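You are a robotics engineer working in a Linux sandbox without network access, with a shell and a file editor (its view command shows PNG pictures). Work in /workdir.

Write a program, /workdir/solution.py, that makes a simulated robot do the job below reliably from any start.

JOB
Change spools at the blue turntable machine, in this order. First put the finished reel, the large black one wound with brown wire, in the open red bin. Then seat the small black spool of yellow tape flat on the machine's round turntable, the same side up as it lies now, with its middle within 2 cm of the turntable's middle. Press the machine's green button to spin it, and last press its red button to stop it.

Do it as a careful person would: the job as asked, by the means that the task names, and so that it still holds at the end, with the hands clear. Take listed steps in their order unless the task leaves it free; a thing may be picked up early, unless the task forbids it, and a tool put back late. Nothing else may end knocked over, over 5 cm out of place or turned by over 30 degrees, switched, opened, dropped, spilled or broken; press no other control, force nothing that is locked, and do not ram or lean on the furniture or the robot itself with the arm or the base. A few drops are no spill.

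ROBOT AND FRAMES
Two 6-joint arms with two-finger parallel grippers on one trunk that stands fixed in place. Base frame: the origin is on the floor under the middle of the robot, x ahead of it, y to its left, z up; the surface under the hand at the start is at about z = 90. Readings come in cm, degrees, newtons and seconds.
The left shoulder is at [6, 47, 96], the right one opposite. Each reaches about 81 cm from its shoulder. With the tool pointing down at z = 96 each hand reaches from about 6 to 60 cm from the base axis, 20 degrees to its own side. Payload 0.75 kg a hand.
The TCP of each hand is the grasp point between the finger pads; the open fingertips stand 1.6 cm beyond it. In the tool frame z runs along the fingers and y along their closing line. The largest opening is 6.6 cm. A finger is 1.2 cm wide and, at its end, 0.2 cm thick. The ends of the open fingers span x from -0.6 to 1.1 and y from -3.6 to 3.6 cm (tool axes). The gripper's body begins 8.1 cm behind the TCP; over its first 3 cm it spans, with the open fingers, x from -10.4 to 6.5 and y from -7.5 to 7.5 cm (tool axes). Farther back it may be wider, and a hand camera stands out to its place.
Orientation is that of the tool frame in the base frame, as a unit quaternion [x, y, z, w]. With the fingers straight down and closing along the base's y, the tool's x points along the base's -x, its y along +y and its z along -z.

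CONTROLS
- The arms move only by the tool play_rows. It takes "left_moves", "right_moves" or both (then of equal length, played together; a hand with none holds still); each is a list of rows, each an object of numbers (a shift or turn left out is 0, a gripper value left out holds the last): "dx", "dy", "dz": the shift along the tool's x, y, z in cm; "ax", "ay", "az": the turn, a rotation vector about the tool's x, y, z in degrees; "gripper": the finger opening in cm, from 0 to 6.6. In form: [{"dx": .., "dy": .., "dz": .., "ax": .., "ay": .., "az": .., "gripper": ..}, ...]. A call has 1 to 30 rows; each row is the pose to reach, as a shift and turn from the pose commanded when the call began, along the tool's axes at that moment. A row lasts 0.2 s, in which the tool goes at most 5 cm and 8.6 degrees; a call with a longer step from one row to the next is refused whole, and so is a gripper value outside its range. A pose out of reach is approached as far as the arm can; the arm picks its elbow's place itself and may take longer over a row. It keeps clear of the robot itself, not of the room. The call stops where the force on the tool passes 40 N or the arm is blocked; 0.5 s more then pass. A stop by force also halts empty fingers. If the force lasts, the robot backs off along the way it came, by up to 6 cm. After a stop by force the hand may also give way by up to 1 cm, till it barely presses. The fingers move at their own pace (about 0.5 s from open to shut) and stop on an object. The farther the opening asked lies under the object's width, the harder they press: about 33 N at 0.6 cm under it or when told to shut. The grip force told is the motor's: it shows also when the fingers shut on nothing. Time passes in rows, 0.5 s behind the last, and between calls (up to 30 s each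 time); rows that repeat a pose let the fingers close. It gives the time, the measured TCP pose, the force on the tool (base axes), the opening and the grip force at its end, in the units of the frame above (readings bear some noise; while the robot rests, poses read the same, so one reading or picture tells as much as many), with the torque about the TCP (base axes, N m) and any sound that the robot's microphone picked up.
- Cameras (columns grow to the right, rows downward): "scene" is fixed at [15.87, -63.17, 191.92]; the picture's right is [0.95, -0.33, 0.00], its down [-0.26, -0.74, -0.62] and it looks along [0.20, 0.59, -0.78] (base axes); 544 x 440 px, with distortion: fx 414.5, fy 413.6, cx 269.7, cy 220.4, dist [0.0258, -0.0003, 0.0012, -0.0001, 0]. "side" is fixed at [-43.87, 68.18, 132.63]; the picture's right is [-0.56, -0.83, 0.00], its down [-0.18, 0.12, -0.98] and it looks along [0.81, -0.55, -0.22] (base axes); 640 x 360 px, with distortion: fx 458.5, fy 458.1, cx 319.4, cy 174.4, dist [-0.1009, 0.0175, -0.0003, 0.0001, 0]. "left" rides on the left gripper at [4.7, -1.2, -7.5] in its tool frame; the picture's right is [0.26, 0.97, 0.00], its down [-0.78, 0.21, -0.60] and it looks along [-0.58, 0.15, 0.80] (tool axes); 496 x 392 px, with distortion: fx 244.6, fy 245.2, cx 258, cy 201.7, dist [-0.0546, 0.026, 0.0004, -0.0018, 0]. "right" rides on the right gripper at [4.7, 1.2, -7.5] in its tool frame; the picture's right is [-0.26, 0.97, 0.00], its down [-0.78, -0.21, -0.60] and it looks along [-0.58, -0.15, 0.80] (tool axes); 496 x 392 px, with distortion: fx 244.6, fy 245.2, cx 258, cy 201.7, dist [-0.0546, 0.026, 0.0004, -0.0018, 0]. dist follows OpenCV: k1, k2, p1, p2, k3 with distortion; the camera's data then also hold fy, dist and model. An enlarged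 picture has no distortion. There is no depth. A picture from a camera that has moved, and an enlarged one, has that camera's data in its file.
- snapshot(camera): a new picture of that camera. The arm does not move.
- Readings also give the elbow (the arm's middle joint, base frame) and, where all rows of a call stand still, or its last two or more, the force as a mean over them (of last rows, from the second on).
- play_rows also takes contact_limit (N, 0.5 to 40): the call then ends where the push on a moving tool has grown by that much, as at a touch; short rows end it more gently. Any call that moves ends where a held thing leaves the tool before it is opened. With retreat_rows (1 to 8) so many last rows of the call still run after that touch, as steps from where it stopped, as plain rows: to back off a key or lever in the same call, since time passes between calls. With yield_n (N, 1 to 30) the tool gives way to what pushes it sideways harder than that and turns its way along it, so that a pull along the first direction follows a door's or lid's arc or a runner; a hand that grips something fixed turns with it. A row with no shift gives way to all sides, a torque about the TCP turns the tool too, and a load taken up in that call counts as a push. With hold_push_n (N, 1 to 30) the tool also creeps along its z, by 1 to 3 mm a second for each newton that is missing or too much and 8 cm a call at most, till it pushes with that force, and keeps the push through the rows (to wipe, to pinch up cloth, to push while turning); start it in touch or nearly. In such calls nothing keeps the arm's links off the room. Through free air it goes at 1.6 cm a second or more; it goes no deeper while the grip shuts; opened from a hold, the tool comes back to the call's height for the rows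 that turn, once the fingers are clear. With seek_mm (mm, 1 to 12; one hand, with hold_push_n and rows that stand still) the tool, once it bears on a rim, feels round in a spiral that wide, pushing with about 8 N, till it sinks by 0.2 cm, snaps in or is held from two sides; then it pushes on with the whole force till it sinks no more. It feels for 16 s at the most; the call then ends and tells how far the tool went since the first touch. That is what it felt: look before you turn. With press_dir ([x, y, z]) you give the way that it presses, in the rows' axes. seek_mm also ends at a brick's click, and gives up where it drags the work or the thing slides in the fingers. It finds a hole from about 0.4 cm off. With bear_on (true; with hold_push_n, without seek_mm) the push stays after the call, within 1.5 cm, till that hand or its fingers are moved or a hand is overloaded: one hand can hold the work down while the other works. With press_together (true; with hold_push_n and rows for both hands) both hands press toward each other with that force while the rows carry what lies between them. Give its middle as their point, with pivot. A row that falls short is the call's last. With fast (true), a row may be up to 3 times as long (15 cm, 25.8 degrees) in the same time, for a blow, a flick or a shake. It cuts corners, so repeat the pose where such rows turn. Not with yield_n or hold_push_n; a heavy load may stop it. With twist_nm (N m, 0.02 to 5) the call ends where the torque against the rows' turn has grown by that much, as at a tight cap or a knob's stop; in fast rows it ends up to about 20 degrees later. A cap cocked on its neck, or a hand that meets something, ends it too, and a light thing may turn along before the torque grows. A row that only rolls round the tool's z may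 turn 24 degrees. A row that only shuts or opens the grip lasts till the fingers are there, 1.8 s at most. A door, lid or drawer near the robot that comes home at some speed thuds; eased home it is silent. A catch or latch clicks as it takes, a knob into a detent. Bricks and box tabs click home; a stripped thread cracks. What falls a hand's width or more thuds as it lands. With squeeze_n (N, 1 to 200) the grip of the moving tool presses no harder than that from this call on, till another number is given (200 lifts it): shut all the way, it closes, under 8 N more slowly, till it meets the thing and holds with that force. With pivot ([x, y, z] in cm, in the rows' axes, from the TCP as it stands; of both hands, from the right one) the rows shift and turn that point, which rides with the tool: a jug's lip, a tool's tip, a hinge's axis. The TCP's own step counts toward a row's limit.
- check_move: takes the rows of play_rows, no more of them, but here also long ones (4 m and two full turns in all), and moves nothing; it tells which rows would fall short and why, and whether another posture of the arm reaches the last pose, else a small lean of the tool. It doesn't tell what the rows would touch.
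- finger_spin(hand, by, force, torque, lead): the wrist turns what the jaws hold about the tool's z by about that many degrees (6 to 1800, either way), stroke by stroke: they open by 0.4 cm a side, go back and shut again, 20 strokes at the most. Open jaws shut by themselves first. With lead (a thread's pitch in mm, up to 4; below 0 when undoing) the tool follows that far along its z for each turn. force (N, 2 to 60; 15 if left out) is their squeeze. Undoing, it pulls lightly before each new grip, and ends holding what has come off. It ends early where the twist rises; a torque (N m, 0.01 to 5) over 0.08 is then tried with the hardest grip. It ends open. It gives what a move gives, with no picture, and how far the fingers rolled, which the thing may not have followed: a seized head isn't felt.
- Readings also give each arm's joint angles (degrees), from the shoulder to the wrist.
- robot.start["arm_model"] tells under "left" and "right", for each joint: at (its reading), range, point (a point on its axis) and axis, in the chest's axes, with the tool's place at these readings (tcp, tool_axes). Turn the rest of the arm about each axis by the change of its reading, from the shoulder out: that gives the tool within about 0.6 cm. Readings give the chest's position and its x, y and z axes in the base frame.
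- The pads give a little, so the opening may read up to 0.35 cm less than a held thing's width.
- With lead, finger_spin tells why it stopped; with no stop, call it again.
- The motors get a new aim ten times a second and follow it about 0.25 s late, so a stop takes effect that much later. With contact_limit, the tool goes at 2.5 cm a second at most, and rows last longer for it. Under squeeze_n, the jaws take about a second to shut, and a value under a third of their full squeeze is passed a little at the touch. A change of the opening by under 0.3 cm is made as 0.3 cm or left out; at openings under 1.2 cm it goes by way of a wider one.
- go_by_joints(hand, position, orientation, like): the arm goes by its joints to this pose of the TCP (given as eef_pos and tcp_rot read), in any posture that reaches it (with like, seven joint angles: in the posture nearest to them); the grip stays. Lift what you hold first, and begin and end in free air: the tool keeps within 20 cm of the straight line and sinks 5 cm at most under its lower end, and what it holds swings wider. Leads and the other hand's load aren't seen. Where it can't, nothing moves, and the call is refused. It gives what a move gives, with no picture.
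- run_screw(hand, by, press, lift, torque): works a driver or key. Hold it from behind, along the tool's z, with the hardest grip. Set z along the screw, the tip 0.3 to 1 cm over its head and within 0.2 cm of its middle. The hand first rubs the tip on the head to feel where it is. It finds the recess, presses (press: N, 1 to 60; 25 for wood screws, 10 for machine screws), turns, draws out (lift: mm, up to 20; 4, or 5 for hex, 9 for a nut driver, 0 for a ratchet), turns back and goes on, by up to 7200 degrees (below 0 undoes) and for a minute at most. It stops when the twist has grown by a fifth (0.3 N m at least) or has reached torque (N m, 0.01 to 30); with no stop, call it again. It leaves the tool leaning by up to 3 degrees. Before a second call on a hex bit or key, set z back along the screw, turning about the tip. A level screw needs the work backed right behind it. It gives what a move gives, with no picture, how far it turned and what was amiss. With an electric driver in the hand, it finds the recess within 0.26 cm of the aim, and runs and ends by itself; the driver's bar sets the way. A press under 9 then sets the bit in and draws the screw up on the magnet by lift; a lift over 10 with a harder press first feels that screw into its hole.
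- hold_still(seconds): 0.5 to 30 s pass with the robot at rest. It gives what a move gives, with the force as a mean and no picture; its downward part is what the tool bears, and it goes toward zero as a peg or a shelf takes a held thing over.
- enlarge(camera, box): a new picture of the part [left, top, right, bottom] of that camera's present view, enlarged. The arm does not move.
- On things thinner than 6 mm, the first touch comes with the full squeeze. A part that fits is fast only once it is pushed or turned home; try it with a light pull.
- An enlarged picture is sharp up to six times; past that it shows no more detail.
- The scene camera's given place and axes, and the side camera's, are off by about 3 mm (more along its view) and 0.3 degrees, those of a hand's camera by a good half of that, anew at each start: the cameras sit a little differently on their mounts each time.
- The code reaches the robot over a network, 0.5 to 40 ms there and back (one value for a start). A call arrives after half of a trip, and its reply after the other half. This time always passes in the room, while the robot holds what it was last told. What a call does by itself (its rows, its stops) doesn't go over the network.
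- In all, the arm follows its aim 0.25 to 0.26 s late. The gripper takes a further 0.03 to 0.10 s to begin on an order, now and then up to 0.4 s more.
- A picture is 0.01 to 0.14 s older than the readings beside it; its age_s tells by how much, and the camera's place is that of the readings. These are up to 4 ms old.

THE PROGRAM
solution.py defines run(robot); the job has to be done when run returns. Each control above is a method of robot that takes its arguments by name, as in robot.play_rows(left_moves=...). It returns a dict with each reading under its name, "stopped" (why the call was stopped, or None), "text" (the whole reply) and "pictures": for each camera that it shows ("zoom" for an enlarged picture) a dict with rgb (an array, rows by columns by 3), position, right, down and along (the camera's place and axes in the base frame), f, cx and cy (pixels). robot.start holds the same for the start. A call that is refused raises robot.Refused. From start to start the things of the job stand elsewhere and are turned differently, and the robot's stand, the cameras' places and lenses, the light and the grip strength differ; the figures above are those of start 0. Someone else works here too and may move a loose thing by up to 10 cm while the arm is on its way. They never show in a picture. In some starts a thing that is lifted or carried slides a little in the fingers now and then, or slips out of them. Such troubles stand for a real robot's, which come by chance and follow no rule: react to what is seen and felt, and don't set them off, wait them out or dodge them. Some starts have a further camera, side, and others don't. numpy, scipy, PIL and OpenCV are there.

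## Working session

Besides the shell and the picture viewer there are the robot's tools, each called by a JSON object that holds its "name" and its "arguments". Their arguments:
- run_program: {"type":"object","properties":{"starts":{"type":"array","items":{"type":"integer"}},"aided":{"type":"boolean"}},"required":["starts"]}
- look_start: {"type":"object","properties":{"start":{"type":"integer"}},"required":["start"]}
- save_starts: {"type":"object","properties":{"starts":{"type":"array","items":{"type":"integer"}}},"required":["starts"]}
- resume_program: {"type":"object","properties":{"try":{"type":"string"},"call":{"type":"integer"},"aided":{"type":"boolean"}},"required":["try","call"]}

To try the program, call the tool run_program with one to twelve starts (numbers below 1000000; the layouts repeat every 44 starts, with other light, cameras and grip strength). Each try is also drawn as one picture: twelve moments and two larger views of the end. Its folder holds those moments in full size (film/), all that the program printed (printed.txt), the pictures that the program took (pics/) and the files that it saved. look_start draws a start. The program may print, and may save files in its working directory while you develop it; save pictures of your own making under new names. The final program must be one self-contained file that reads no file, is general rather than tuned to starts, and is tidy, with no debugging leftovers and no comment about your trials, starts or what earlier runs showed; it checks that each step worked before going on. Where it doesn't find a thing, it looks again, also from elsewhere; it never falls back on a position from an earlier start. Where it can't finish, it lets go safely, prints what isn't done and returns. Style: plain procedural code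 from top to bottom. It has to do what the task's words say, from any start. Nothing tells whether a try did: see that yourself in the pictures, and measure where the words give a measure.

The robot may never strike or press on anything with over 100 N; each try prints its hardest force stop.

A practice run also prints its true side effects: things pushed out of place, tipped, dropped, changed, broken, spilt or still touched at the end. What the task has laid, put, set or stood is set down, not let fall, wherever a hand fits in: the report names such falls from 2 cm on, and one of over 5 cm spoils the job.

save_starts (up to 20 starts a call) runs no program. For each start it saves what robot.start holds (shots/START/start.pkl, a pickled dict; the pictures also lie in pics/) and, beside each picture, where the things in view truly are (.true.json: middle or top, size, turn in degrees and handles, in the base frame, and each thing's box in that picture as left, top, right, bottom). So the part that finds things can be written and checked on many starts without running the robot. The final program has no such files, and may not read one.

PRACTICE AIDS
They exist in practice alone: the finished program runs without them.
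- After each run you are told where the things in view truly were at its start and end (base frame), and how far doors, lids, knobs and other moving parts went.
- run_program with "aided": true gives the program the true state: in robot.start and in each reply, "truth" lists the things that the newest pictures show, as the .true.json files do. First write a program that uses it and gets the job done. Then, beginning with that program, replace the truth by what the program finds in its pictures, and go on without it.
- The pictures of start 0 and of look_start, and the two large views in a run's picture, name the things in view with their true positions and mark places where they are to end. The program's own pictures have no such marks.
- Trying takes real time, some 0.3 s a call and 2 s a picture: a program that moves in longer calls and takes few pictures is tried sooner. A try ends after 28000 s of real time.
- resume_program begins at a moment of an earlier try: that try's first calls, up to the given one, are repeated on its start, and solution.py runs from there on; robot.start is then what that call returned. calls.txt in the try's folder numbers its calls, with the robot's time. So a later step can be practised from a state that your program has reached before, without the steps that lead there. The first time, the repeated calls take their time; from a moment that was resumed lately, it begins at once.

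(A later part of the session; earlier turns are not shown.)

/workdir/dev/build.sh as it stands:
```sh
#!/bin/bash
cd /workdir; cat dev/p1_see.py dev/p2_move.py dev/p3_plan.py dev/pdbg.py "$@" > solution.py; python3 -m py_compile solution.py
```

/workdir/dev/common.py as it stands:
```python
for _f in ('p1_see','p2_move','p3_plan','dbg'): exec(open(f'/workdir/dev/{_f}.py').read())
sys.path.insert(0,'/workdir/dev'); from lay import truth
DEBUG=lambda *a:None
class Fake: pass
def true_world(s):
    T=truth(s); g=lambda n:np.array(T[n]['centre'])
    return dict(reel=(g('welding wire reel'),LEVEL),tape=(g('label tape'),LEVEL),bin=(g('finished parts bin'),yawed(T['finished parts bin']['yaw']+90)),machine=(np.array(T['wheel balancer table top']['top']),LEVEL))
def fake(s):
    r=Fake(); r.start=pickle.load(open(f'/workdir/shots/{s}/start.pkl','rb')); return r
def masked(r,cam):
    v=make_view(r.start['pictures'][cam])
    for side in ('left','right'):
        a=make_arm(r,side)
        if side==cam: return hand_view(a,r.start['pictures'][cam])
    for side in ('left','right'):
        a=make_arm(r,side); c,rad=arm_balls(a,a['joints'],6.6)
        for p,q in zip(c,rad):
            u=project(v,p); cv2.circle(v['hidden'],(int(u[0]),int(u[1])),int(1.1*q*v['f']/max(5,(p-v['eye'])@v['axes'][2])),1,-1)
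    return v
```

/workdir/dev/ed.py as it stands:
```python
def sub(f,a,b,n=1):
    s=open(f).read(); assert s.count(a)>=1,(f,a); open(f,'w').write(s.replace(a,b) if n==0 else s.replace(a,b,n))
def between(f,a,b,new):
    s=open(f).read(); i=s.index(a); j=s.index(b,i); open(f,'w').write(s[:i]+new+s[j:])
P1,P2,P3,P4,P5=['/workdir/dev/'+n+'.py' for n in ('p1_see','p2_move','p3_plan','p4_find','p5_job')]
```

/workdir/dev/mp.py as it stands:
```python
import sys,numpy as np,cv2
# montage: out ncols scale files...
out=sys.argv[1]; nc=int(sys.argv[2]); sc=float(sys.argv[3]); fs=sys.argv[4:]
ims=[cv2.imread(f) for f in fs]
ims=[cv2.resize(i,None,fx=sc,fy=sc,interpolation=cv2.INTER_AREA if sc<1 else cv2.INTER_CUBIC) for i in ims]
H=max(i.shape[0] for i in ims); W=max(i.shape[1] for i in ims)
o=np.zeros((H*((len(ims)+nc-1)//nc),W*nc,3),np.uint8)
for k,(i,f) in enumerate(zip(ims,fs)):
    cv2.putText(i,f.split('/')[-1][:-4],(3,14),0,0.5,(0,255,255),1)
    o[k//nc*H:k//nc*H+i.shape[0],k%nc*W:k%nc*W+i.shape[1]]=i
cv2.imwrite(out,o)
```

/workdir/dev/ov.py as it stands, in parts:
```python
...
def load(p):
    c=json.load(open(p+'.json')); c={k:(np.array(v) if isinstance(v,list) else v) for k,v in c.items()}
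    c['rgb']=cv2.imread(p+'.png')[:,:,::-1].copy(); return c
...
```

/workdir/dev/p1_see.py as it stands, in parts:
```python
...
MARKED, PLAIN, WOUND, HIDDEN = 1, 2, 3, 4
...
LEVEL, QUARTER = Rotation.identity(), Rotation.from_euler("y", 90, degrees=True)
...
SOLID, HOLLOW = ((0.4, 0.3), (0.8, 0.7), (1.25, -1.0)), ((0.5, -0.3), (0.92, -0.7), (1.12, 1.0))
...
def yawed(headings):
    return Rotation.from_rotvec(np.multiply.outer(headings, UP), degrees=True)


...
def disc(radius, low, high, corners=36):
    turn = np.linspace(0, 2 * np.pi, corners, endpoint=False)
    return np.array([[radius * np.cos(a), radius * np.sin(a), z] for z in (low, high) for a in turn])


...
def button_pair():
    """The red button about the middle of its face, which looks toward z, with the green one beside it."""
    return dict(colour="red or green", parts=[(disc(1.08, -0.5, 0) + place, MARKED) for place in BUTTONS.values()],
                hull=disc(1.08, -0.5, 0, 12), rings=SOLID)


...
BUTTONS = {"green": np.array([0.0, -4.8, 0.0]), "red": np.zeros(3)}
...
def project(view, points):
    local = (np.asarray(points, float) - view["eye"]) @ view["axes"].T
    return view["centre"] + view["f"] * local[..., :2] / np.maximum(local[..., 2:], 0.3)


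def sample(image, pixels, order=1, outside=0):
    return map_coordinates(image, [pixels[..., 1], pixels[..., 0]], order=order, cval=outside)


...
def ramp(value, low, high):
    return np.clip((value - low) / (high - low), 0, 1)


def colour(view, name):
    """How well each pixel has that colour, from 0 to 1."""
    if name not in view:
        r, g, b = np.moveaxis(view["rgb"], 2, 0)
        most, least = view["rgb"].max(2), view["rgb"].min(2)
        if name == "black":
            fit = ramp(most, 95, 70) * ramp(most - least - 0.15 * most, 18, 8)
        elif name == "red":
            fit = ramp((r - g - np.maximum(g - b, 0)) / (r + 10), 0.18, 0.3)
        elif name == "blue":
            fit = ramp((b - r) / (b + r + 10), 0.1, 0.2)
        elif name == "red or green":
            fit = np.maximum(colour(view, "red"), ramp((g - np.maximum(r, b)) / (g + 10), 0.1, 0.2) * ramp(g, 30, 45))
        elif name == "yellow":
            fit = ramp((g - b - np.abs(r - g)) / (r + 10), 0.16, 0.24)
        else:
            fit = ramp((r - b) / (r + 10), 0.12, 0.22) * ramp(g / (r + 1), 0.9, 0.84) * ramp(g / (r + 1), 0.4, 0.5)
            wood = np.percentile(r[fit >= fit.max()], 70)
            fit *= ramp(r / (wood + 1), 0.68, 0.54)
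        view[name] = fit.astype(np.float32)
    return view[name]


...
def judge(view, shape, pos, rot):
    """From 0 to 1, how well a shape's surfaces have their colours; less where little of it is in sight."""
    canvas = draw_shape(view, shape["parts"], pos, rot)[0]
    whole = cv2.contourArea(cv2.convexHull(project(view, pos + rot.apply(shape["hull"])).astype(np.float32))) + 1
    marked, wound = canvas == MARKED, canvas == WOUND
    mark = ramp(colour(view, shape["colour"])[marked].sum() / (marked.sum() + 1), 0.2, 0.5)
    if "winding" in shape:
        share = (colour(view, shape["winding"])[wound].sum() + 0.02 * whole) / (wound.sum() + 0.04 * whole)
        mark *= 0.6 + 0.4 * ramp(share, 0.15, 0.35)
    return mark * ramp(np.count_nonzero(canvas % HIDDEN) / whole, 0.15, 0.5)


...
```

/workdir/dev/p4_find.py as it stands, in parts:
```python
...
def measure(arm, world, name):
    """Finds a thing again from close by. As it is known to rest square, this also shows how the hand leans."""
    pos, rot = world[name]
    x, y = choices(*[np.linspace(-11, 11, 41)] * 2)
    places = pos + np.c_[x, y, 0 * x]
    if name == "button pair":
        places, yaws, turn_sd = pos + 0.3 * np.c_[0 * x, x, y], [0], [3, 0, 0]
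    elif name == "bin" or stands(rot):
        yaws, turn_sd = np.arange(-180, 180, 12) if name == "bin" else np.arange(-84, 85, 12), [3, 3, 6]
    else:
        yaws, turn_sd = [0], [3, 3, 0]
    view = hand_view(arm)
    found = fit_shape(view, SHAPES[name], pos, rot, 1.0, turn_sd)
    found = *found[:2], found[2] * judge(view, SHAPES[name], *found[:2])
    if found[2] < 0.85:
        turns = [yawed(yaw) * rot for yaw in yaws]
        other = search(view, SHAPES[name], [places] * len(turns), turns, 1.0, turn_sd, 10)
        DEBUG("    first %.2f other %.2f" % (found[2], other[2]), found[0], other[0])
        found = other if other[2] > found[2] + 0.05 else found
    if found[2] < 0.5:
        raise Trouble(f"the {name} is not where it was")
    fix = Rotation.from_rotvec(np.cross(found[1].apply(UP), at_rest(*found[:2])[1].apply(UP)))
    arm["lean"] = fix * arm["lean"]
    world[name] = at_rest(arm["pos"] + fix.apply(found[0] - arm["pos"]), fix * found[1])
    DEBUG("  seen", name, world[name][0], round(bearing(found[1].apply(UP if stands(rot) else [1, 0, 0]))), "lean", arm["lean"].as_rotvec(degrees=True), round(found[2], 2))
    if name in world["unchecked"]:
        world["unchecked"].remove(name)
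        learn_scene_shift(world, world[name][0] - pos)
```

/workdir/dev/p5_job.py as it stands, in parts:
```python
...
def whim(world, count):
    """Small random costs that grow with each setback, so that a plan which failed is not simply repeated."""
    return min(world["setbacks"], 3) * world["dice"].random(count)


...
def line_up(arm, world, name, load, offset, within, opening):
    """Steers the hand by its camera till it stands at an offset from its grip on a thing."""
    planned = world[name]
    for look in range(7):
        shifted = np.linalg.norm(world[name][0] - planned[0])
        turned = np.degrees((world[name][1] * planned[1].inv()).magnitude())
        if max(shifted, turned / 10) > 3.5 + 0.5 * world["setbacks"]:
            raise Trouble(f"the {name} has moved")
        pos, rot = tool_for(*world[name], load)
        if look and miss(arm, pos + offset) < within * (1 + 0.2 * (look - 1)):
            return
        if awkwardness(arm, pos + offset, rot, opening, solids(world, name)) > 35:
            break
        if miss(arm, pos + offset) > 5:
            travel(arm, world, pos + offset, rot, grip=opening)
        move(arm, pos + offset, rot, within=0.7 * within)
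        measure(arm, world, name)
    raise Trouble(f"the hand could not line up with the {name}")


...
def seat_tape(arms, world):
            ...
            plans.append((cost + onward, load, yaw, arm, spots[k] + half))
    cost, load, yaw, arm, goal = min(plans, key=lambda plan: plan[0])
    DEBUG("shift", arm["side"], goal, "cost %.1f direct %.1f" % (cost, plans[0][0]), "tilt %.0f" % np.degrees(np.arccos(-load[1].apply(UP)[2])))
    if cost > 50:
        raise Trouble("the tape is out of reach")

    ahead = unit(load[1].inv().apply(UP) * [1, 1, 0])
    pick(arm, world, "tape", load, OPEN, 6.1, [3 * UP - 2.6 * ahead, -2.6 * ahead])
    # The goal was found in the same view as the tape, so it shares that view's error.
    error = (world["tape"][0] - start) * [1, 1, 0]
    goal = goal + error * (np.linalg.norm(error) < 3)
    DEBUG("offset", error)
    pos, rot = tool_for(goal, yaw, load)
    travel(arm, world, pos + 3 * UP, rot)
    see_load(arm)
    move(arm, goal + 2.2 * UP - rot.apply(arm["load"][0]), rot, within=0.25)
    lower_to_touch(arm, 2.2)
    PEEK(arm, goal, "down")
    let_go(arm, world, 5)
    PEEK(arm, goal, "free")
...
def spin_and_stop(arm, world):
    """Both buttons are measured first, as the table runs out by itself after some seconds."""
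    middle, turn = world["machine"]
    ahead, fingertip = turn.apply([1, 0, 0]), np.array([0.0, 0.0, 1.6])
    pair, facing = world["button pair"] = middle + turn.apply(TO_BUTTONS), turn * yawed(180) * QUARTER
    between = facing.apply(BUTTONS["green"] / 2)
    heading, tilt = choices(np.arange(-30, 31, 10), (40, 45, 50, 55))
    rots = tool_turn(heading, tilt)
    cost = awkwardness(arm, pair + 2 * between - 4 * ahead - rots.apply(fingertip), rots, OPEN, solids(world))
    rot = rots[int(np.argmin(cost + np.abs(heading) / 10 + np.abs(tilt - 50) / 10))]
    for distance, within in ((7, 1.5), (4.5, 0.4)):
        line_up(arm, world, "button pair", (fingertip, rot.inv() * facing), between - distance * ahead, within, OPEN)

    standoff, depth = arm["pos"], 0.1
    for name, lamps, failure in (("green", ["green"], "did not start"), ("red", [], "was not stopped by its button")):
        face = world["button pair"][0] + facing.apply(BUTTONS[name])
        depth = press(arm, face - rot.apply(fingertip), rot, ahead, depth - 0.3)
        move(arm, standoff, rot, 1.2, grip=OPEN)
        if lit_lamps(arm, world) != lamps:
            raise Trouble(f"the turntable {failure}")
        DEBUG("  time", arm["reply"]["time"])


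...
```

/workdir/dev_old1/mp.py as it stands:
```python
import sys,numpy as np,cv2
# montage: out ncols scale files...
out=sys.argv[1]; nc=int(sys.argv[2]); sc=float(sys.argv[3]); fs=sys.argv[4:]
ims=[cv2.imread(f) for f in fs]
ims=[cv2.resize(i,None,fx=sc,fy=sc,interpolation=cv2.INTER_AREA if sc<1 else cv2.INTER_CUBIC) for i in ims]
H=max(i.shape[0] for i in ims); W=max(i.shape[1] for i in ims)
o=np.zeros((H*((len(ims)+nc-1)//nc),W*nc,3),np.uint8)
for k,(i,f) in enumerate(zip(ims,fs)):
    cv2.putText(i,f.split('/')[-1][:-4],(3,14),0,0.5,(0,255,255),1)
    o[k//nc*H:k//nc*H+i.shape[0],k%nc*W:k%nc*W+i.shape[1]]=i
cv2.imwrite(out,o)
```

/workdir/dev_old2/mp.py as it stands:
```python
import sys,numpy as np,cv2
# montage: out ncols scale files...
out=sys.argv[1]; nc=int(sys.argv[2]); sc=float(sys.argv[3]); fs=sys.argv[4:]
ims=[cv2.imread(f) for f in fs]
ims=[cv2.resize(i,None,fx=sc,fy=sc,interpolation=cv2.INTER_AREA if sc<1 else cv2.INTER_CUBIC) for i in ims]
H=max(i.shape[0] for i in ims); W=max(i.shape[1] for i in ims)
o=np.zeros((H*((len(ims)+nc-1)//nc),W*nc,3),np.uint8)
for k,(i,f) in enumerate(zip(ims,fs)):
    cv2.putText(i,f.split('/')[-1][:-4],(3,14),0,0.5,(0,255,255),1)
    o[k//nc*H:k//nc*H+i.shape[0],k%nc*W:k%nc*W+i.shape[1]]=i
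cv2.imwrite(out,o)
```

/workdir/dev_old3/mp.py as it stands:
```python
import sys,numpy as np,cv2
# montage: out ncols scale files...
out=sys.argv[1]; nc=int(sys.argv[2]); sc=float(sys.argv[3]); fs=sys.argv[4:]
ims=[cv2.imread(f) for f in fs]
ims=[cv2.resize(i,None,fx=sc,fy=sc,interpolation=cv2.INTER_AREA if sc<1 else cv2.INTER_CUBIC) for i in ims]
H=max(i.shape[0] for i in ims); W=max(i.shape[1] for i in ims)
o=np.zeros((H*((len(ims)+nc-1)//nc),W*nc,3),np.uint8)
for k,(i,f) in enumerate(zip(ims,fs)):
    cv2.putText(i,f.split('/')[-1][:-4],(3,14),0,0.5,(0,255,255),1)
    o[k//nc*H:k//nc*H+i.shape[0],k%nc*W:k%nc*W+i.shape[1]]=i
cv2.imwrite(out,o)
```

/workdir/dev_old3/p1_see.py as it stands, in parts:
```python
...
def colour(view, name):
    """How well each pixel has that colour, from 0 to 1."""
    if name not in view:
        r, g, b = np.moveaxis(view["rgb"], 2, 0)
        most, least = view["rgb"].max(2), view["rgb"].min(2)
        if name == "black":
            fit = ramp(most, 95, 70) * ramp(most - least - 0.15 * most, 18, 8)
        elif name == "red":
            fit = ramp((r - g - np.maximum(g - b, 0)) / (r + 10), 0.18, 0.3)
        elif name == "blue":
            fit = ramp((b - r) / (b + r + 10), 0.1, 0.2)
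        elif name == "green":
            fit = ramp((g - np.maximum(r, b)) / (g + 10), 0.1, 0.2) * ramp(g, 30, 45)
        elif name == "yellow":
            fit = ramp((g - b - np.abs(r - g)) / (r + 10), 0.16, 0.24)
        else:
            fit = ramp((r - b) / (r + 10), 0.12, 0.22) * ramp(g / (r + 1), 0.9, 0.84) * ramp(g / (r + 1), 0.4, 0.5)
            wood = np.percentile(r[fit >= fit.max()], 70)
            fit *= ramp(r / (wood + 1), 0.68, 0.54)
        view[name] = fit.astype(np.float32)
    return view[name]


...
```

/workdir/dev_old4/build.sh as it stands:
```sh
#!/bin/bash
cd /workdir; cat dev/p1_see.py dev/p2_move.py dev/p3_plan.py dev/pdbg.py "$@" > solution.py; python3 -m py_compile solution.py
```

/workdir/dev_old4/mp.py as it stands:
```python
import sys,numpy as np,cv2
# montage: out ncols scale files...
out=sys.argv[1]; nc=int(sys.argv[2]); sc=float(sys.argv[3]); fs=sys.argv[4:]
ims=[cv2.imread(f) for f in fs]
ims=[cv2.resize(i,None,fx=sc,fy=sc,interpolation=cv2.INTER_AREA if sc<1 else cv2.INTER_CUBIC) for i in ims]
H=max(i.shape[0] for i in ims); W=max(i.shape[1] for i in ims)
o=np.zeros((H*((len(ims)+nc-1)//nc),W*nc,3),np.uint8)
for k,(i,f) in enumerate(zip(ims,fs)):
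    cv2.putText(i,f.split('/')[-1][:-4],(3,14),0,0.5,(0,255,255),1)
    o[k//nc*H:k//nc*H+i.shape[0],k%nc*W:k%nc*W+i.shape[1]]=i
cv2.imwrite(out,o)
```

```bash
cd /workdir && sed -n 1,20p runs/023_start27/log.txt | cut -c1-200; echo ...; sed -n 72,168p runs/023_start27/log.txt | grep -v "lower\|survey" | cut -c1-190; sed -n 238,262p runs/023_start27/log.txt | cut -c1-190; cd runs/023_start27/pics;  python3 /workdir/dev/mp.py /tmp/m.png 3 1 185_left.png 251_left.png 257_left.png
```

```text
mount left [0.13 0.17 0.06] 1.0
mount right [-0.1   0.15 -0.31] 1.0
  travel left [  8.96  63.75 107.01] h 90.0 25.0 7.0 6.0 short 0.0 gap 7.0 [ 80. -25. 109.   0.  96.   0.]
  travel right [  8.96 -63.73 107.01] h 90.0 0.0 0.0 0.0 short 0.0 gap 7.1 [-80. -25. 109.  -0.  96.  -0.]
machine scene [ 60.77  34.54 101.7 ] 0.94
survey scene False ['bin', 'reel', 'tape']
  bench bin [ 33.93 -35.84  93.71] -80 False 1.0
  bench reel [ 42.01 -10.04  93.01] -1 False 0.98
  bench tape [29.05  1.67 91.4 ] -3 False 0.98
WORLD {'machine': array([ 60.77,  34.54, 101.7 ]), 'reel': array([ 42.01, -10.04,  93.01]), 'bin': array([ 33.93, -35.84,  93.71]), 'tape': array([29.05,  1.67, 91.4 ])} [0. 0. 0.]
ERROR {'machine': array([ 0.77, -0.46]), 'reel': array([ 0.81, -0.64]), 'tape': array([ 0.65, -0.53]), 'bin': array([ 0.93, -1.04])}
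wall grip right 20.0 1.3512002621043169 [1.29 2.9  3.26]
  travel right [ 42.58 -13.56 102.53] h 104.0 7.0 25.0 6.0 short 0.0 gap 4.8 [42. 25. 70.  1. 65. -3.]
  move right [ 42.58 -13.56 102.53] err [0.18 0.25 0.05] [ 0.1 -0.1  0. ] [6.1, 7.2, -1.2] 49.7
  seen reel [41.37 -9.31 92.97] 0 lean [-1.08 -0.44  0.  ] 0.99
  move right [ 42.92 -11.87  98.73] err [ 0.17  0.07 -0.06] [ 0.1 -0.  -0.1] [2.7, 1.9, 6.9] 49.1
  move right [ 42.92 -11.87  98.73] err [-0.02 -0.02  0.07] [ 0.3 -0.1 -0.2] [14.4, 11.8, 1.2] 49.1
  seen reel [41.31 -9.37 93.12] 0 lean [-1.09 -0.6  -0.  ] 1.0
  move right [ 43.44 -11.34  96.62] err [-0.14 -0.01  0.14] [ 0.3 -0.2 -0.2] [2.6, 1.1, 5.9] 48.9
  grip 0 3.81 33.1 [ 43.3  -11.32  96.75]
...
  grip 6.6 6.59 0.0 [ 33.09 -34.18  99.48]
  move right [ 32.94 -34.25 105.49] err [-0.11  0.11 -0.04] [ 0.3 -0.4 -0.1] [1.0, -0.3, -9.1] 41.6
  travel right [  8.96 -63.73 107.01] h 90.0 7.0 0.0 -6.0 short 0.0 gap 3.6 [-80. -25. 109.  -0.  96.  -0.]
  bench bin [ 33.29 -35.09  93.72] -80 False 0.99
  bench reel [ 33.79 -35.39  94.95] 10 True 0.96
  bench tape [28.41  2.41 91.41] -2 False 0.95
WORLD {'machine': array([ 60.13,  35.26, 101.7 ]), 'reel': array([ 33.79, -35.39,  94.95]), 'bin': array([ 33.29, -35.09,  93.72]), 'tape': array([28.41,  2.41, 91.41])} [-0.63  0.72  0.  ]
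ERROR {'machine': array([0.13, 0.26]), 'reel': array([ 0.49, -0.59]), 'tape': array([0.01, 0.21]), 'bin': array([ 0.29, -0.29])}
shift left [ 60.13  35.26 103.1 ] cost 4.6 direct 4.6 tilt 30
  travel left [23.66  2.41 99.13] h 108.0 7.0 25.0 -6.0 short 0.0 gap 5.0 [-80.  31.  70.  31.  76. -87.]
  move left [23.66  2.41 99.13] err [ 0.02 -0.08 -0.14] [ 0.1 -0.1  0.1] [-3.8, 17.1, -4.0] 49.7
    first 0.01 other 1.00 [28.51  1.81 91.16] [28.09  5.4  89.97]
  seen tape [29.07  5.3  90.48] 0 lean [-0.69 -6.35  0.  ] 1.0
  move left [24.31  5.3  98.21] err [-0.24 -0.1  -0.33] [-0.   0.1  0.2] [4.1, -20.5, 1.4] 46.8
  seen tape [29.14  5.14 90.68] 0 lean [-0.83 -6.73  0.01] 1.0
  move left [26.39  5.14 94.94] err [-0.1  -0.05 -0.13] [ 0.   0.3 -0.1] [0.1, -3.3, 6.4] 46.1
  seen tape [29.23  4.88 90.64] 0 lean [-0.53 -6.41 -0.01] 0.99
  move left [26.47  4.88 94.9 ] err [-0.    0.01 -0.14] [0.  0.3 0.1] [-5.1, 16.2, -2.2] 46.3
  seen tape [29.19  4.85 90.7 ] 0 lean [-0.37 -6.28 -0.02] 1.0
  move left [26.44  4.85 91.96] err [-0.05  0.03  0.11] [ 0.1  0.2 -0. ] [0.7, -3.5, 7.3] 45.4
  move left [29.04  4.85 91.96] err [0.17 0.04 0.01] [ 0.3 -0.4 -0.3] [-6.5, 16.2, -1.0] 46.1
  grip 0 6.27 32.9 [29.25  4.86 91.97]
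  move left [29.25  4.86 93.97] err [-0.12  0.14 -0.26] [0.2 0.2 0.3] [-0.2, 0.0, -9.8] 46.7
  load [0.49 0.01 1.16] [-0.5   0.   -0.87] 0.98 [0. 0. 0.]
offset [ 0.78  2.44 -0.  ]
  travel left [ 60.77  37.72 107.36] h 112.0 0.0 0.0 -6.0 short 0.0 gap 0.5 [-9. 36. 45. -1. 76.  1.]
  load [0.5  0.   1.17] [-0.5   0.   -0.86] 0.92 [0. 0. 0.]
  move left [ 60.76  37.72 106.56] err [-0.03  0.07  0.22] [ 0.   0.2 -0.4] [17.1, -2.7, 4.1] 53.4
  move left [ 60.73  37.79 106.08] err [ 0.05  0.02 -0.07] [-0.   0.   0.1] [25.5, -5.3, 7.8] 53.2
  grip 6.6 6.59 0.1 [ 60.71  37.78 103.77]
  move left [ 58.23  38.27 108.38] err [0.03 0.16 0.18] [0.1 0.2 0.1] [-0.2, -0.5, -10.2] 52.1
  travel left [  8.96  63.75 107.01] h 90.0 25.0 0.0 6.0 short 0.0 gap 2.8 [ 80. -25. 109.   0.  96.   0.]
  bench bin [ 33.29 -35.07  93.72] -80 False 0.98
  bench reel [ 33.78 -35.37  94.94] 10 True 0.97
  bench tape [ 77.19 -32.05  91.4 ] 2 False 0.28
  plate [ 58.78  35.81 102.91] [-0.41  0.49  0.02] 0.96 [ 59.6   37.85 104.24] 0.96
WORLD {'machine': array([ 60.13,  35.26, 101.7 ]), 'reel': array([ 33.78, -35.37,  94.94]), 'bin': array([ 33.29, -35.07,  93.72]), 'tape': array([ 60.94,  37.29, 103.05])} [-0.63  0.72  0. 
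ERROR {'machine': array([0.13, 0.26]), 'reel': array([ 0.48, -0.57]), 'tape': array([0.24, 0.09]), 'bin': array([ 0.29, -0.27])}
shift left [ 60.13  35.26 103.1 ] cost 8.7 direct 8.7 tilt 30
  travel left [ 56.26  38.11 110.77] h 90.0 7.0 25.0 -6.0 short 0.0 gap 5.2 [-10.  22.  61.   0.  67.  -0.]
  move left [ 56.26  38.11 110.77] err [ 0.01  0.06 -0.38] [-0.   0.1 -0.1] [-19.6, 2.6, -10.4] 52.1
    first 0.16 other 1.00 [ 60.23  37.52 104.68] [ 60.1   37.24 101.98]
  seen tape [ 60.8   38.1  102.28] 0 lean [ 6.02 -4.79  0.  ] 1.0
  move left [ 58.09  38.58 106.54] err [ 0.11  0.01 -0.13] [ 0.5  0.4 -0. ] [-19.4, 2.2, -8.3] 51.0
  seen tape [ 60.88  37.88 102.6 ] 0 lean [ 6.66 -4.73 -0.03] 0.99
  move left [ 58.17  38.36 106.86] err [ 0.07  0.14 -0.09] [ 0.2  0.1 -0.1] [0.0, -0.8, -9.6] 51.3
  move left [ 58.17  38.36 106.86] err [0.02 0.05 0.16] [-0.3 -0.2 -0.3] [20.8, -1.7, 6.3] 51.3
  seen tape [ 60.84  37.87 102.64] 0 lean [ 6.61 -4.74 -0.03] 1.0
  move left [ 58.13  38.35 103.9 ] err [-0.17 -0.01 -0.04] [-0.2  0.3  0.2] [21.2, -2.7, 5.5] 49.7
  move left [ 60.69  37.9  103.9 ] err [-0.   -0.02 -0.05] [0.3 0.2 0.1] [-22.4, 3.0, -7.8] 52.0
  grip 0 6.27 32.6 [ 60.72  37.87 103.86]
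  move left [ 60.72  37.87 105.86] err [ 0.01 -0.07 -0.14] [ 0.3  0.4 -0.2] [-22.2, 1.6, -9.9] 53.0
  load [ 0.49 -0.01  1.09] [-0.5   0.   -0.87] 0.79 [2. 0. 2.]
offset [-0.1   0.58 -0.  ]
  travel left [ 59.88  35.87 107.36] h 90.0 0.0 0.0 0.0 short 0.0 gap -0.1 [-9. 32. 52. -7. 70. -0.]
  load [0.5  0.02 1.09] [-0.5   0.   -0.87] 0.87 [0. 0. 0.]
  move left [ 59.92  35.84 106.49] err [0.03 0.13 0.11] [-0.  -0.1  0.2] [14.9, -2.4, 2.5] 52.9
  move left [ 59.95  35.97 105.9 ] err [-0.02 -0.08  0.28] [-0.1  0.  -0. ] [19.0, -1.2, 6.8] 52.6
  grip 6.6 6.59 0.0 [ 59.72  35.93 103.13]
  move left [ 57.4   36.46 108.1 ] err [0.12 0.06 0.05] [-0.4 -0.2 -0. ] [0.6, 0.0, -9.7] 51.4
  travel left [  8.96  63.75 107.01] h 90.0 15.0 0.0 6.0 short 0.0 gap 2.1 [ 80. -25. 109.   0.  96.   0.]
  bench bin [ 33.29 -35.07  93.73] -80 False 0.98
  bench reel [ 33.78 -35.36  94.95] 10 True 0.98
  bench tape [ 77.19 -32.08  91.4 ] 1 False 0.28
  plate [ 58.77  35.82 102.92] [-0.43  0.49  0.03] 0.96 [ 58.74  35.87 104.26] 0.97
WORLD {'machine': array([ 60.13,  35.26, 101.7 ]), 'reel': array([ 33.78, -35.36,  94.95]), 'bin': array([ 33.29, -35.07,  93.73]), 'tape': array([ 60.1 ,  35.3 , 103.04])} [-0.63  0.72  0. 
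ERROR {'machine': array([0.13, 0.26]), 'reel': array([ 0.48, -0.56]), 'tape': array([0.2, 0.1]), 'bin': array([ 0.29, -0.27])}
  travel left [22.69 19.07 96.03] h 108.0 7.0 15.0 -6.0 short 0.0 gap 4.4 [ -87.    7.  119.   57.   66. -117.]
  move left [22.69 19.07 96.03] err [-0.06 -0.25  0.08] [-0.4  0.1 -0.4] [-1.3, 11.9, -0.5] 30.8
    first 0.36 other 0.08 [30.54 16.21 94.19] [31.49 14.86 98.31]
TROUBLE the button pair is not where it was
  travel left [  8.96  63.75 107.01] h 108.0 15.0 7.0 6.0 short 0.0 gap 4.2 [ 80. -25. 109.   0.  96.   0.]
  plate [ 58.77  35.82 102.92] [-0.43  0.49  0.03] 0.96 [ 58.74  35.87 104.26] 0.97
WORLD {'machine': array([ 60.13,  35.26, 101.7 ]), 'reel': array([ 33.8 , -35.42,  94.95]), 'bin': array([ 33.28, -35.07,  93.73]), 'tape': array([ 60.09,  35.3 , 103.04])} [-0.63  0.72  0. 
ERROR {'machine': array([0.13, 0.26]), 'reel': array([ 0.5 , -0.62]), 'tape': array([0.19, 0.1 ]), 'bin': array([ 0.28, -0.27])}
  travel left [22.69 19.07 96.03] h 108.0 7.0 15.0 -6.0 short 0.0 gap 4.5 [ -87.    7.  119.   57.   66. -117.]
  move left [22.69 19.07 96.03] err [ 0.06 -0.43  0.02] [-0.1  0.2 -0.4] [1.6, -14.0, -4.0] 30.8
    first 0.37 other 0.97 [30.53 16.07 94.17] [30.49 20.87 94.12]
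  seen button pair [30.49 20.87 94.13] -180 lean [ 0.   -0.01 -0.  ] 0.97
  move left [22.25 23.23 95.15] err [0.04 0.08 0.06] [-0.4  0.1  0.2] [1.4, -14.1, -2.8] 26.7
  seen button pair [32.16 21.56 93.8 ] -180 lean [ 0.   -0.01  0.  ] 1.0
  move left [26.42 23.94 94.83] err [-0.22  0.19 -0.04] [ 0.4 -0.1  0. ] [-2.3, -1.4, 7.1] 26.4
  seen button pair [32.71 20.97 94.05] -180 lean [ 0.   -0.02  0.  ] 0.94
  move left [26.97 23.35 95.08] err [-0.02  0.19 -0.16] [ 0.3  0.1 -0. ] [-4.4, 11.4, 1.1] 27.1
  seen button pair [32.42 20.75 94.07] -180 lean [ 0.   -0.02  0.  ] 0.96
  move left [29.67 25.54 95.1 ] err [ 0.07  0.05 -0.02] [-0.2  0.1  0.3] [3.0, -14.6, -3.2] 25.9
  press -0.2 [-0.17 -0.03 -0.17] [-10.7, 11.5, 1.8] True 300.5
  move left [26.95 23.54 94.92] err [0.07 0.21 0.01] [ 0.2 -0.2  0.5] [-1.4, 12.7, -0.9] 26.8
  lamps {'green': (249, 119), 'red': (47, 39)}
  time 302.6
  move left [29.69 20.74 95.1 ] err [-0.01 -0.03 -0.12] [ 0.1 -0.1 -0.2] [-5.2, 11.3, 0.3] 30.0
  press -0.5 [-0.52 -0.05  0.03] [-5.9, 11.9, -0.3] False 304.8
  press -0.2 [-0.25 -0.03  0.  ] [-6.7, 11.1, 1.6] False 305.5
  press 0.1 [-0.04 -0.08 -0.1 ] [-9.3, 11.7, 2.6] True 306.2
  move left [26.95 23.54 94.92] err [ 0.   -0.21  0.12] [ 0.  -0.1 -0. ] [6.2, -13.3, -3.8] 26.8
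  lamps {'green': (47, 41), 'red': (44, 39)}
  time 308.5
```

View /tmp/m.png

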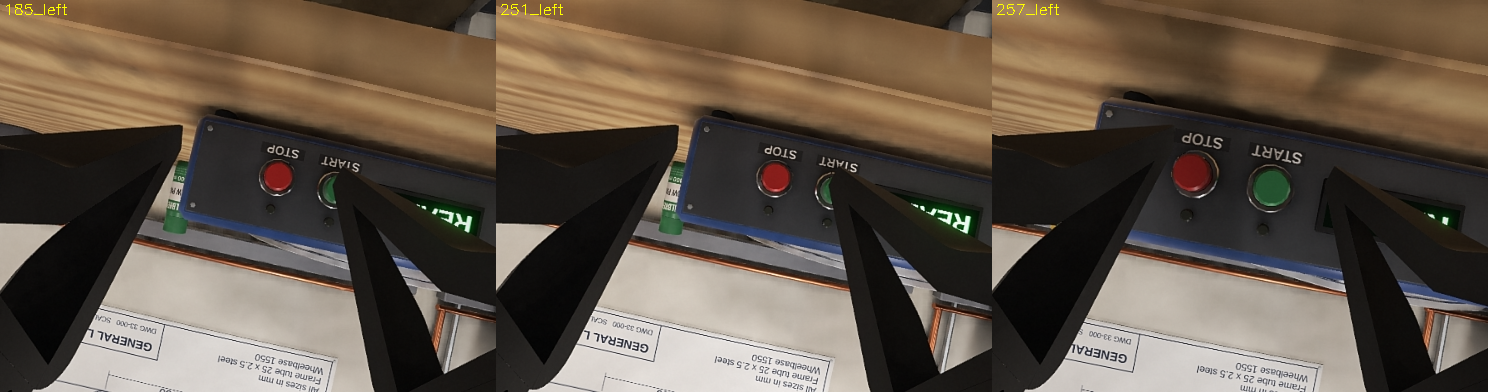

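```bash
cd /workdir && cat > /tmp/st.py <<'EOF'
import re,glob,numpy as np
np.set_printoptions(precision=1,suppress=True,linewidth=200)
num=r'-?\d+\.?\d*'
def vec(s): return np.array([float(x) for x in re.findall(num,s)])
A=[];
for d in sorted(glob.glob('runs/01[89]_*')+glob.glob('runs/02[03]_*')):
    L=open(d+'/log.txt').read().split('\n')
    mach=None; out=[]; off=None; direct=False; btn=[]
    for l in L:
        if l.startswith('WORLD'):
            W={k:vec(v) for k,v in re.findall(r"'(\w+)': array\(\[([^\]]*)\]",l)}
        if l.startswith('ERROR'):
            E={k:vec(v) for k,v in re.findall(r"'(\w+)': array\(\[([^\]]*)\]",l)}
            if 'machine' in E: mach=W['machine'][:2]-E['machine']
            if off is not None and direct and 'tape' in E:
                res=W['tape'][:2]-E['tape']-mach
                o=off[:2]*(np.linalg.norm(off)<3)
                out.append((first,o,res)); A.append((first,*o,*res))
            off=None
        if l.startswith('shift'):
            g=vec(l.split('[')[1].split(']')[0]); direct=g[2]>100; first=W['tape'][2]<100
        if l.startswith('offset'): off=vec(l)
        if 'seen button' in l: btn.append(vec(l.split('[')[1].split(']')[0])-np.r_[mach,101.7]-[-29.3,-18.4,-6.7])
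    print(d[5:], ' '.join(f"{'1st' if f else 're'} off{o} res{r}" for f,o,r in out), '| btn',btn[0] if btn else '', btn[-1] if btn else '')
A=np.array(A,float); F=A[A[:,0]==1]
for k in (0,.3,.5,.7,1):
    r=np.linalg.norm(F[:,3:]-(1-k)*F[:,1:3],axis=1); print(k,round(r.mean(),2),round(r.max(),2),(r>1.3).sum(),len(r))
print(F[:,3:].mean(0),F[:,1:3].mean(0))
EOF
python3 /tmp/st.py
```

```text
018_start1 1st off[0.1 0.1] res[-0.8  0.4] | btn  
018_start2 1st off[0.4 0.3] res[-0.2  0.5] | btn  
018_start4 1st off[0.6 0.7] res[-0.4  0.7] | btn  
018_start6 1st off[-0.5 -0.9] res[-0.4 -0.4] | btn  
019_start0 1st off[0.3 0. ] res[0.4 0.2] | btn  
019_start13 1st off[-0.  -0.6] res[-0.5 -0.3] | btn  
019_start18 1st off[0.7 0.1] res[-20.1 -29.7] 1st off[0.7 0. ] res[-19.9 -29.6] 1st off[0.7 0. ] res[1.  0.8] re off[ 0.2 -0.8] res[-0.7 -0.3] | btn  
019_start22 1st off[-0.6 -1.5] res[-0.5 -0.8] | btn  
019_start25 1st off[-0.2 -0.1] res[-0.5 -0.5] | btn  
019_start26 1st off[-0.7 -0.6] res[-1.9  0.6] re off[-0.5 -1.1] res[ 0.5 -0.8] re off[-0.4 -1.1] res[ 0.5 -0.6] re off[-0.4 -1. ] res[ 0.2 -0.9] re off[-0.5 -1.1] res[-0.2 -0.3] | btn  
019_start29 1st off[0.4 1. ] res[-0.3  0.8] | btn  
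019_start3 1st off[ 0.2 -0.9] res[-0.6 -0.4] | btn  
019_start5 1st off[0.5 0.8] res[-0.3  0.5] | btn  
019_start8 1st off[-0.1 -0.2] res[-0.7  0.1] | btn  
020_start13 1st off[-0.2 -0.3] res[-0.9 -0.4] | btn [-1.1  0.6 -1.3] [-1.   0.7 -1.3]
020_start14 1st off[-0.1  0.2] res[-5.6  0.4] re off[-0.3 -0.1] res[-0.3  0. ] | btn [-0.7  1.1 -1.1] [-0.7  1.2 -1. ]
020_start15 1st off[-0.2  0.1] res[-0.4 -0.7] | btn [-0.6  0.1 -0.8] [-0.6  0.1 -0.8]
020_start16 1st off[-0.9 -0.5] res[-1.2 -0.3] | btn [-0.3 -1.8  0.5] [-0.1 -1.7  0.5]
020_start18 1st off[ 0.8 -0.1] res[0.  0.8] | btn [1.1 0.  0.1] [ 1.1  0.4 -0.1]
020_start19 1st off[-0.5 -0.2] res[-1. -1.] | btn [-0.6 -0.7 -0.4] [-0.6 -0.7 -0.4]
020_start25 1st off[-0.3 -0.1] res[-0.2 -0.5] | btn [-0.2 -0.8  0.1] [ 0.1 -0.8  0.1]
020_start29 1st off[0.4 1. ] res[0.1 0.6] | btn [ 0.9  1.1 -0.2] [ 0.8  1.  -0.3]
020_start7 1st off[0.7 0.7] res[-0.4  0.4] | btn [-0.1  1.7 -0.2] [ 0.5  1.7 -0.4]
020_start9 1st off[-0.3 -0.4] res[0.2 0.1] | btn [ 0.7 -0.3  0.1] [ 0.7 -0.2  0.1]
023_start10 1st off[-0.5  1.1] res[-0.2 -0.6] | btn [-0.3  1.5 -1.3] [-0.3  1.3 -1. ]
023_start11 1st off[0.3 0.8] res[0.2 0.8] | btn [ 1.   1.7 -0.1] [ 1.   1.6 -0.2]
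023_start12 1st off[-0.1 -0. ] res[-0.4 -0.4] | btn [-0.6 -0.2 -0.5] [-0.6 -0.2 -0.4]
023_start17 1st off[0.2 0.3] res[-0.3  0.3] | btn [-0.2  0.9 -0.7] [-0.1  0.8 -0.6]
023_start20 1st off[ 0.4 -0.2] res[0.6 0.2] | btn [ 0.8 -0.2  0.3] [ 0.8 -0.   0.2]
023_start21 1st off[-0.3 -0.2] res[-0.9 -0.6] | btn [-1.2  0.4 -1.3] [-1.1  0.5 -1.1]
023_start23 1st off[-0.2 -1.4] res[ 0.1 -1.1] | btn [-0.2 -2.5  0.8] [ 0.  -2.2  0.7]
023_start24 1st off[0.2 1.1] res[1.  0.7] | btn [ 1.   1.2 -0.2] [ 0.9  1.1 -0.3]
023_start27 1st off[0.8 2.4] res[0.7 2.2] re off[-0.1  0.6] res[-0.1  0.2] | btn [-0.2  4.3 -0.9] [ 1.7  4.1 -0.9]
023_start28 1st off[-0.2 -0.3] res[-0.8 -0.1] | btn [-0.4 -0.3 -0.3] [-0.5 -0.3 -0.2]
023_start30 1st off[-0.7 -1. ] res[ 0.  -0.1] | btn [ 0.4 -1.2  0.5] [-0.1 -1.3  0.7]
023_start31 1st off[1.1 0.4] res[0.3 0.7] | btn [ 0.9  2.3 -0.7] [ 0.9  2.1 -0.6]
0 2.73 36.31 5 38
0.3 2.66 36.17 5 38
0.5 2.66 36.08 4 38
0.7 2.7 35.99 5 38
1 2.8 35.86 6 38
[-1.4 -1.5] [0.1 0. ]
```

```bash
cd /workdir && cat >> /tmp/st.py <<'EOF'
F=F[np.linalg.norm(F[:,3:],axis=1)<4]
for k in (0,.3,.5,.7,1):
    r=np.linalg.norm(F[:,3:]-(1-k)*F[:,1:3],axis=1); print(k,round(r.mean(),2),round(r.max(),2),(r>1.3).sum(),len(r))
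np.set_printoptions(precision=2); print(F[:,3:].mean(0),F[:,1:3].mean(0))
EOF
python3 /tmp/st.py | tail -6
```

```text
0 0.73 1.72 2 35
0.3 0.67 1.74 2 35
0.5 0.68 1.79 1 35
0.7 0.72 1.86 2 35
1 0.84 2.31 3 35
[-0.26  0.09] [0.05 0.03]
```

```bash
cd /workdir && cat > /tmp/e.py <<'EOF'
import sys; sys.path.insert(0,'/workdir/dev')
from ed import *
sub(P1,'''    return dict(colour="red or green", parts=[(disc(1.08, -0.5, 0) + place, MARKED) for place in BUTTONS.values()],
                hull=disc(1.08, -0.5, 0, 12), rings=SOLID)
''','''    face = disc(0.5, 0, 0, 6)
    return dict(colour="red or green", parts=[(disc(1.08, -0.5, 0) + place, MARKED) for place in BUTTONS.values()],
                hull=disc(1.08, -0.5, 0, 12), rings=SOLID,
                never=(("green", face + BUTTONS["red"]), ("red", face + BUTTONS["green"])))
''')
sub(P1,'''        elif name == "red or green":
            fit = np.maximum(colour(view, "red"), ramp((g - np.maximum(r, b)) / (g + 10), 0.1, 0.2) * ramp(g, 30, 45))
''','''        elif name == "green":
            fit = ramp((g - np.maximum(r, b)) / (g + 10), 0.1, 0.2) * ramp(g, 30, 45)
        elif name == "red or green":
            fit = np.maximum(colour(view, "red"), colour(view, "green"))
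''')
sub(P1,'''    return mark * ramp(np.count_nonzero''','''    for name, points in shape.get("never", ()):
        mark *= 1 - np.mean(sample(colour(view, name), project(view, pos + rot.apply(points))))
    return mark * ramp(np.count_nonzero''')
sub(P4,'pos + 0.3 * np.c_[0 * x, x, y], [0]','pos + np.c_[0 * x, 0.65 * x, 0.4 * y], [0]')
sub(P5,'''        if max(shifted, turned / 10) > 3.5 + 0.5 * world["setbacks"]:''','''        if name != "button pair" and max(shifted, turned / 10) > 3.5 + world["setbacks"]:''')
between(P5,'''    # The goal was found in the same view''','''    DEBUG("offset"''','''    # The error with which the hand has found the tape holds at the goal too, the more so the nearer that is.
    error = (world["tape"][0] - start) * [1, 1, 0]
    goal = goal + error * (1 - 0.5 * ramp(np.linalg.norm(goal - start), 5, 20))
''')
sub(P5,'''    rot = rots[int(np.argmin(cost + np.abs(heading) / 10 + np.abs(tilt - 50) / 10))]''','''    rot = rots[int(np.argmin(cost + np.abs(heading) / 10 + np.abs(tilt - 50) / 10 + whim(world, len(cost))))]''')
EOF
python3 /tmp/e.py; dev/build.sh dev/p4_find.py dev/p5_job.py; cat runs/023_start27/pics/185_left.json; grep -n "def \|^[A-Za-z]" dev/common.py
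```

```text
{"position": [13.72, 17.7, 97.21], "right": [-0.1564, 0.9666, -0.203], "down": [0.0446, 0.2122, 0.9762], "along": [0.9867, 0.1437, -0.0763], "f": 244.6, "cx": 258.0, "cy": 201.7, "fy": 245.2, "dist": [-0.0546, 0.026, 0.0004, -0.0018, 0], "model": "radial", "age_s": 0.076}1:for _f in ('p1_see','p2_move','p3_plan','dbg'): exec(open(f'/workdir/dev/{_f}.py').read())
2:sys.path.insert(0,'/workdir/dev'); from lay import truth
3:DEBUG=lambda *a:None
4:class Fake: pass
5:def true_world(s):
8:def fake(s):
10:def masked(r,cam):
```

```bash
cd /workdir && cat > dev/t_btn2.py <<'EOF'
import sys,glob,json,re,os
from multiprocessing import Pool
for f in ('p1_see','p2_move','p3_plan','p4_find','p5_job'): exec(open(f'/workdir/dev/{f}.py').read())
DEBUG=lambda *a:None
np.set_printoptions(precision=1,suppress=True)
CAM=Rotation.from_matrix([[0.26,0.97,0],[-0.78,0.21,-0.60],[-0.58,0.15,0.80]])
def one(d):
    L=open(d+'/log.txt').read()
    num=r'-?\d+\.?\d*'
    mount=np.array([float(x) for x in re.findall(num,L.split('\n')[0].split(']')[0])])
    seen=[np.array([float(x) for x in re.findall(num,m)]) for m in re.findall(r'seen button pair \[([^\]]*)\]',L)]
    fs=sorted(glob.glob(d+'/pics/*_left.png')); f=fs[-2-len(seen)]
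    pic=json.load(open(f[:-3]+'json')); pic['rgb']=cv2.imread(f)[...,::-1]
    rot=Rotation.from_matrix([pic['right'],pic['down'],pic['along']]).inv()*CAM
    pos=np.array(pic['position'])-rot.apply([4.7,-1.2,-7.5])
    class R:
        def snapshot(s,camera): return dict(pictures={'left':pic})
    rng=np.random.default_rng(1); out=[]
    offs=[np.array([0,4.8,0]),np.array([0,-4.8,0])]+[rng.uniform(-1,1,3)*[2.5,6,3] for _ in range(10)]
    for o in offs:
        arm=dict(robot=R(),side='left',pos=pos,read_rot=rot,lean=LEVEL,mount=mount,mount_known=True,holds=None,opening=6.6)
        w={'button pair':(seen[0]+o,yawed(180)*QUARTER),'unchecked':set()}
        try: measure(arm,w,'button pair'); e=np.linalg.norm(w['button pair'][0]-seen[0]); out.append('%.1f'%e)
        except Trouble: out.append('T'+str(o))
    return d[5:]+' '+' '.join(out)
with Pool(4) as p:
    for r in p.imap(one,sorted(glob.glob('runs/02[03]_*'))): print(r,flush=True)
EOF
nproc; time timeout 550 python3 dev/t_btn2.py
```

```text
2
020_start13 0.0 0.0 0.0 0.0 0.0 0.0 0.0 0.0 0.0 0.0 0.0 0.0
020_start14 0.0 0.0 0.0 0.0 0.0 0.0 0.0 0.0 0.0 0.0 0.0 0.0
020_start15 0.0 0.0 0.0 0.0 0.0 0.1 0.0 0.0 0.1 0.1 0.0 0.1
020_start16 0.0 0.0 0.0 0.0 0.0 0.0 0.0 0.0 0.0 0.0 0.0 0.1
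020_start18 0.0 0.0 0.0 0.0 0.0 0.0 0.0 0.0 0.0 0.0 0.0 0.0
020_start19 0.0 0.0 0.0 0.0 0.0 0.0 0.0 0.0 0.0 0.0 0.0 0.0
020_start25 0.0 0.6 0.6 0.3 0.3 0.8 0.7 0.6 0.7 0.7 0.3 0.7
020_start29 0.0 0.0 0.0 0.0 0.0 0.1 0.0 0.0 0.1 0.0 0.0 0.0
020_start7 0.0 0.4 0.8 1.0 1.0 0.0 0.0 0.8 0.0 0.0 1.0 0.0
020_start9 0.0 0.0 0.0 0.0 0.0 0.0 0.0 0.0 0.0 0.0 0.0 0.0
023_start10 0.0 0.0 0.0 0.1 0.0 0.0 0.0 0.0 0.0 0.0 0.1 0.0
023_start11 0.0 0.0 0.0 0.0 0.0 0.0 0.0 0.0 0.0 0.0 0.0 0.0
023_start12 0.0 0.0 0.0 0.0 0.0 0.0 0.0 0.0 0.0 0.0 0.0 0.0
023_start17 0.0 0.0 0.0 0.0 0.0 0.0 0.0 0.0 0.0 0.0 0.0 0.0
023_start20 0.0 0.0 0.0 0.0 0.0 0.8 0.0 0.0 0.6 0.1 0.0 0.6
023_start21 0.0 0.0 0.0 0.0 0.0 0.1 0.0 0.0 0.0 0.0 0.0 0.0
023_start23 0.0 0.0 0.0 0.0 0.0 0.0 0.0 0.0 0.0 0.0 0.8 0.0
023_start24 0.0 0.1 0.1 0.2 0.2 0.1 0.0 0.0 0.0 0.0 0.2 0.0
023_start27 0.1 0.1 0.1 1.8 0.1 0.0 0.0 0.1 0.0 0.0 1.8 0.0
023_start28 0.0 0.0 0.0 0.0 0.0 0.1 0.0 0.0 0.0 0.0 0.0 0.0
023_start30 0.6 0.6 0.6 0.6 0.6 0.6 0.6 0.6 0.6 0.6 0.6 0.6
023_start31 0.1 0.1 0.1 0.1 0.1 0.0 0.0 0.1 0.0 0.0 0.1 0.0
real	0m14.137s
user	0m27.030s
sys	0m0.595s
```

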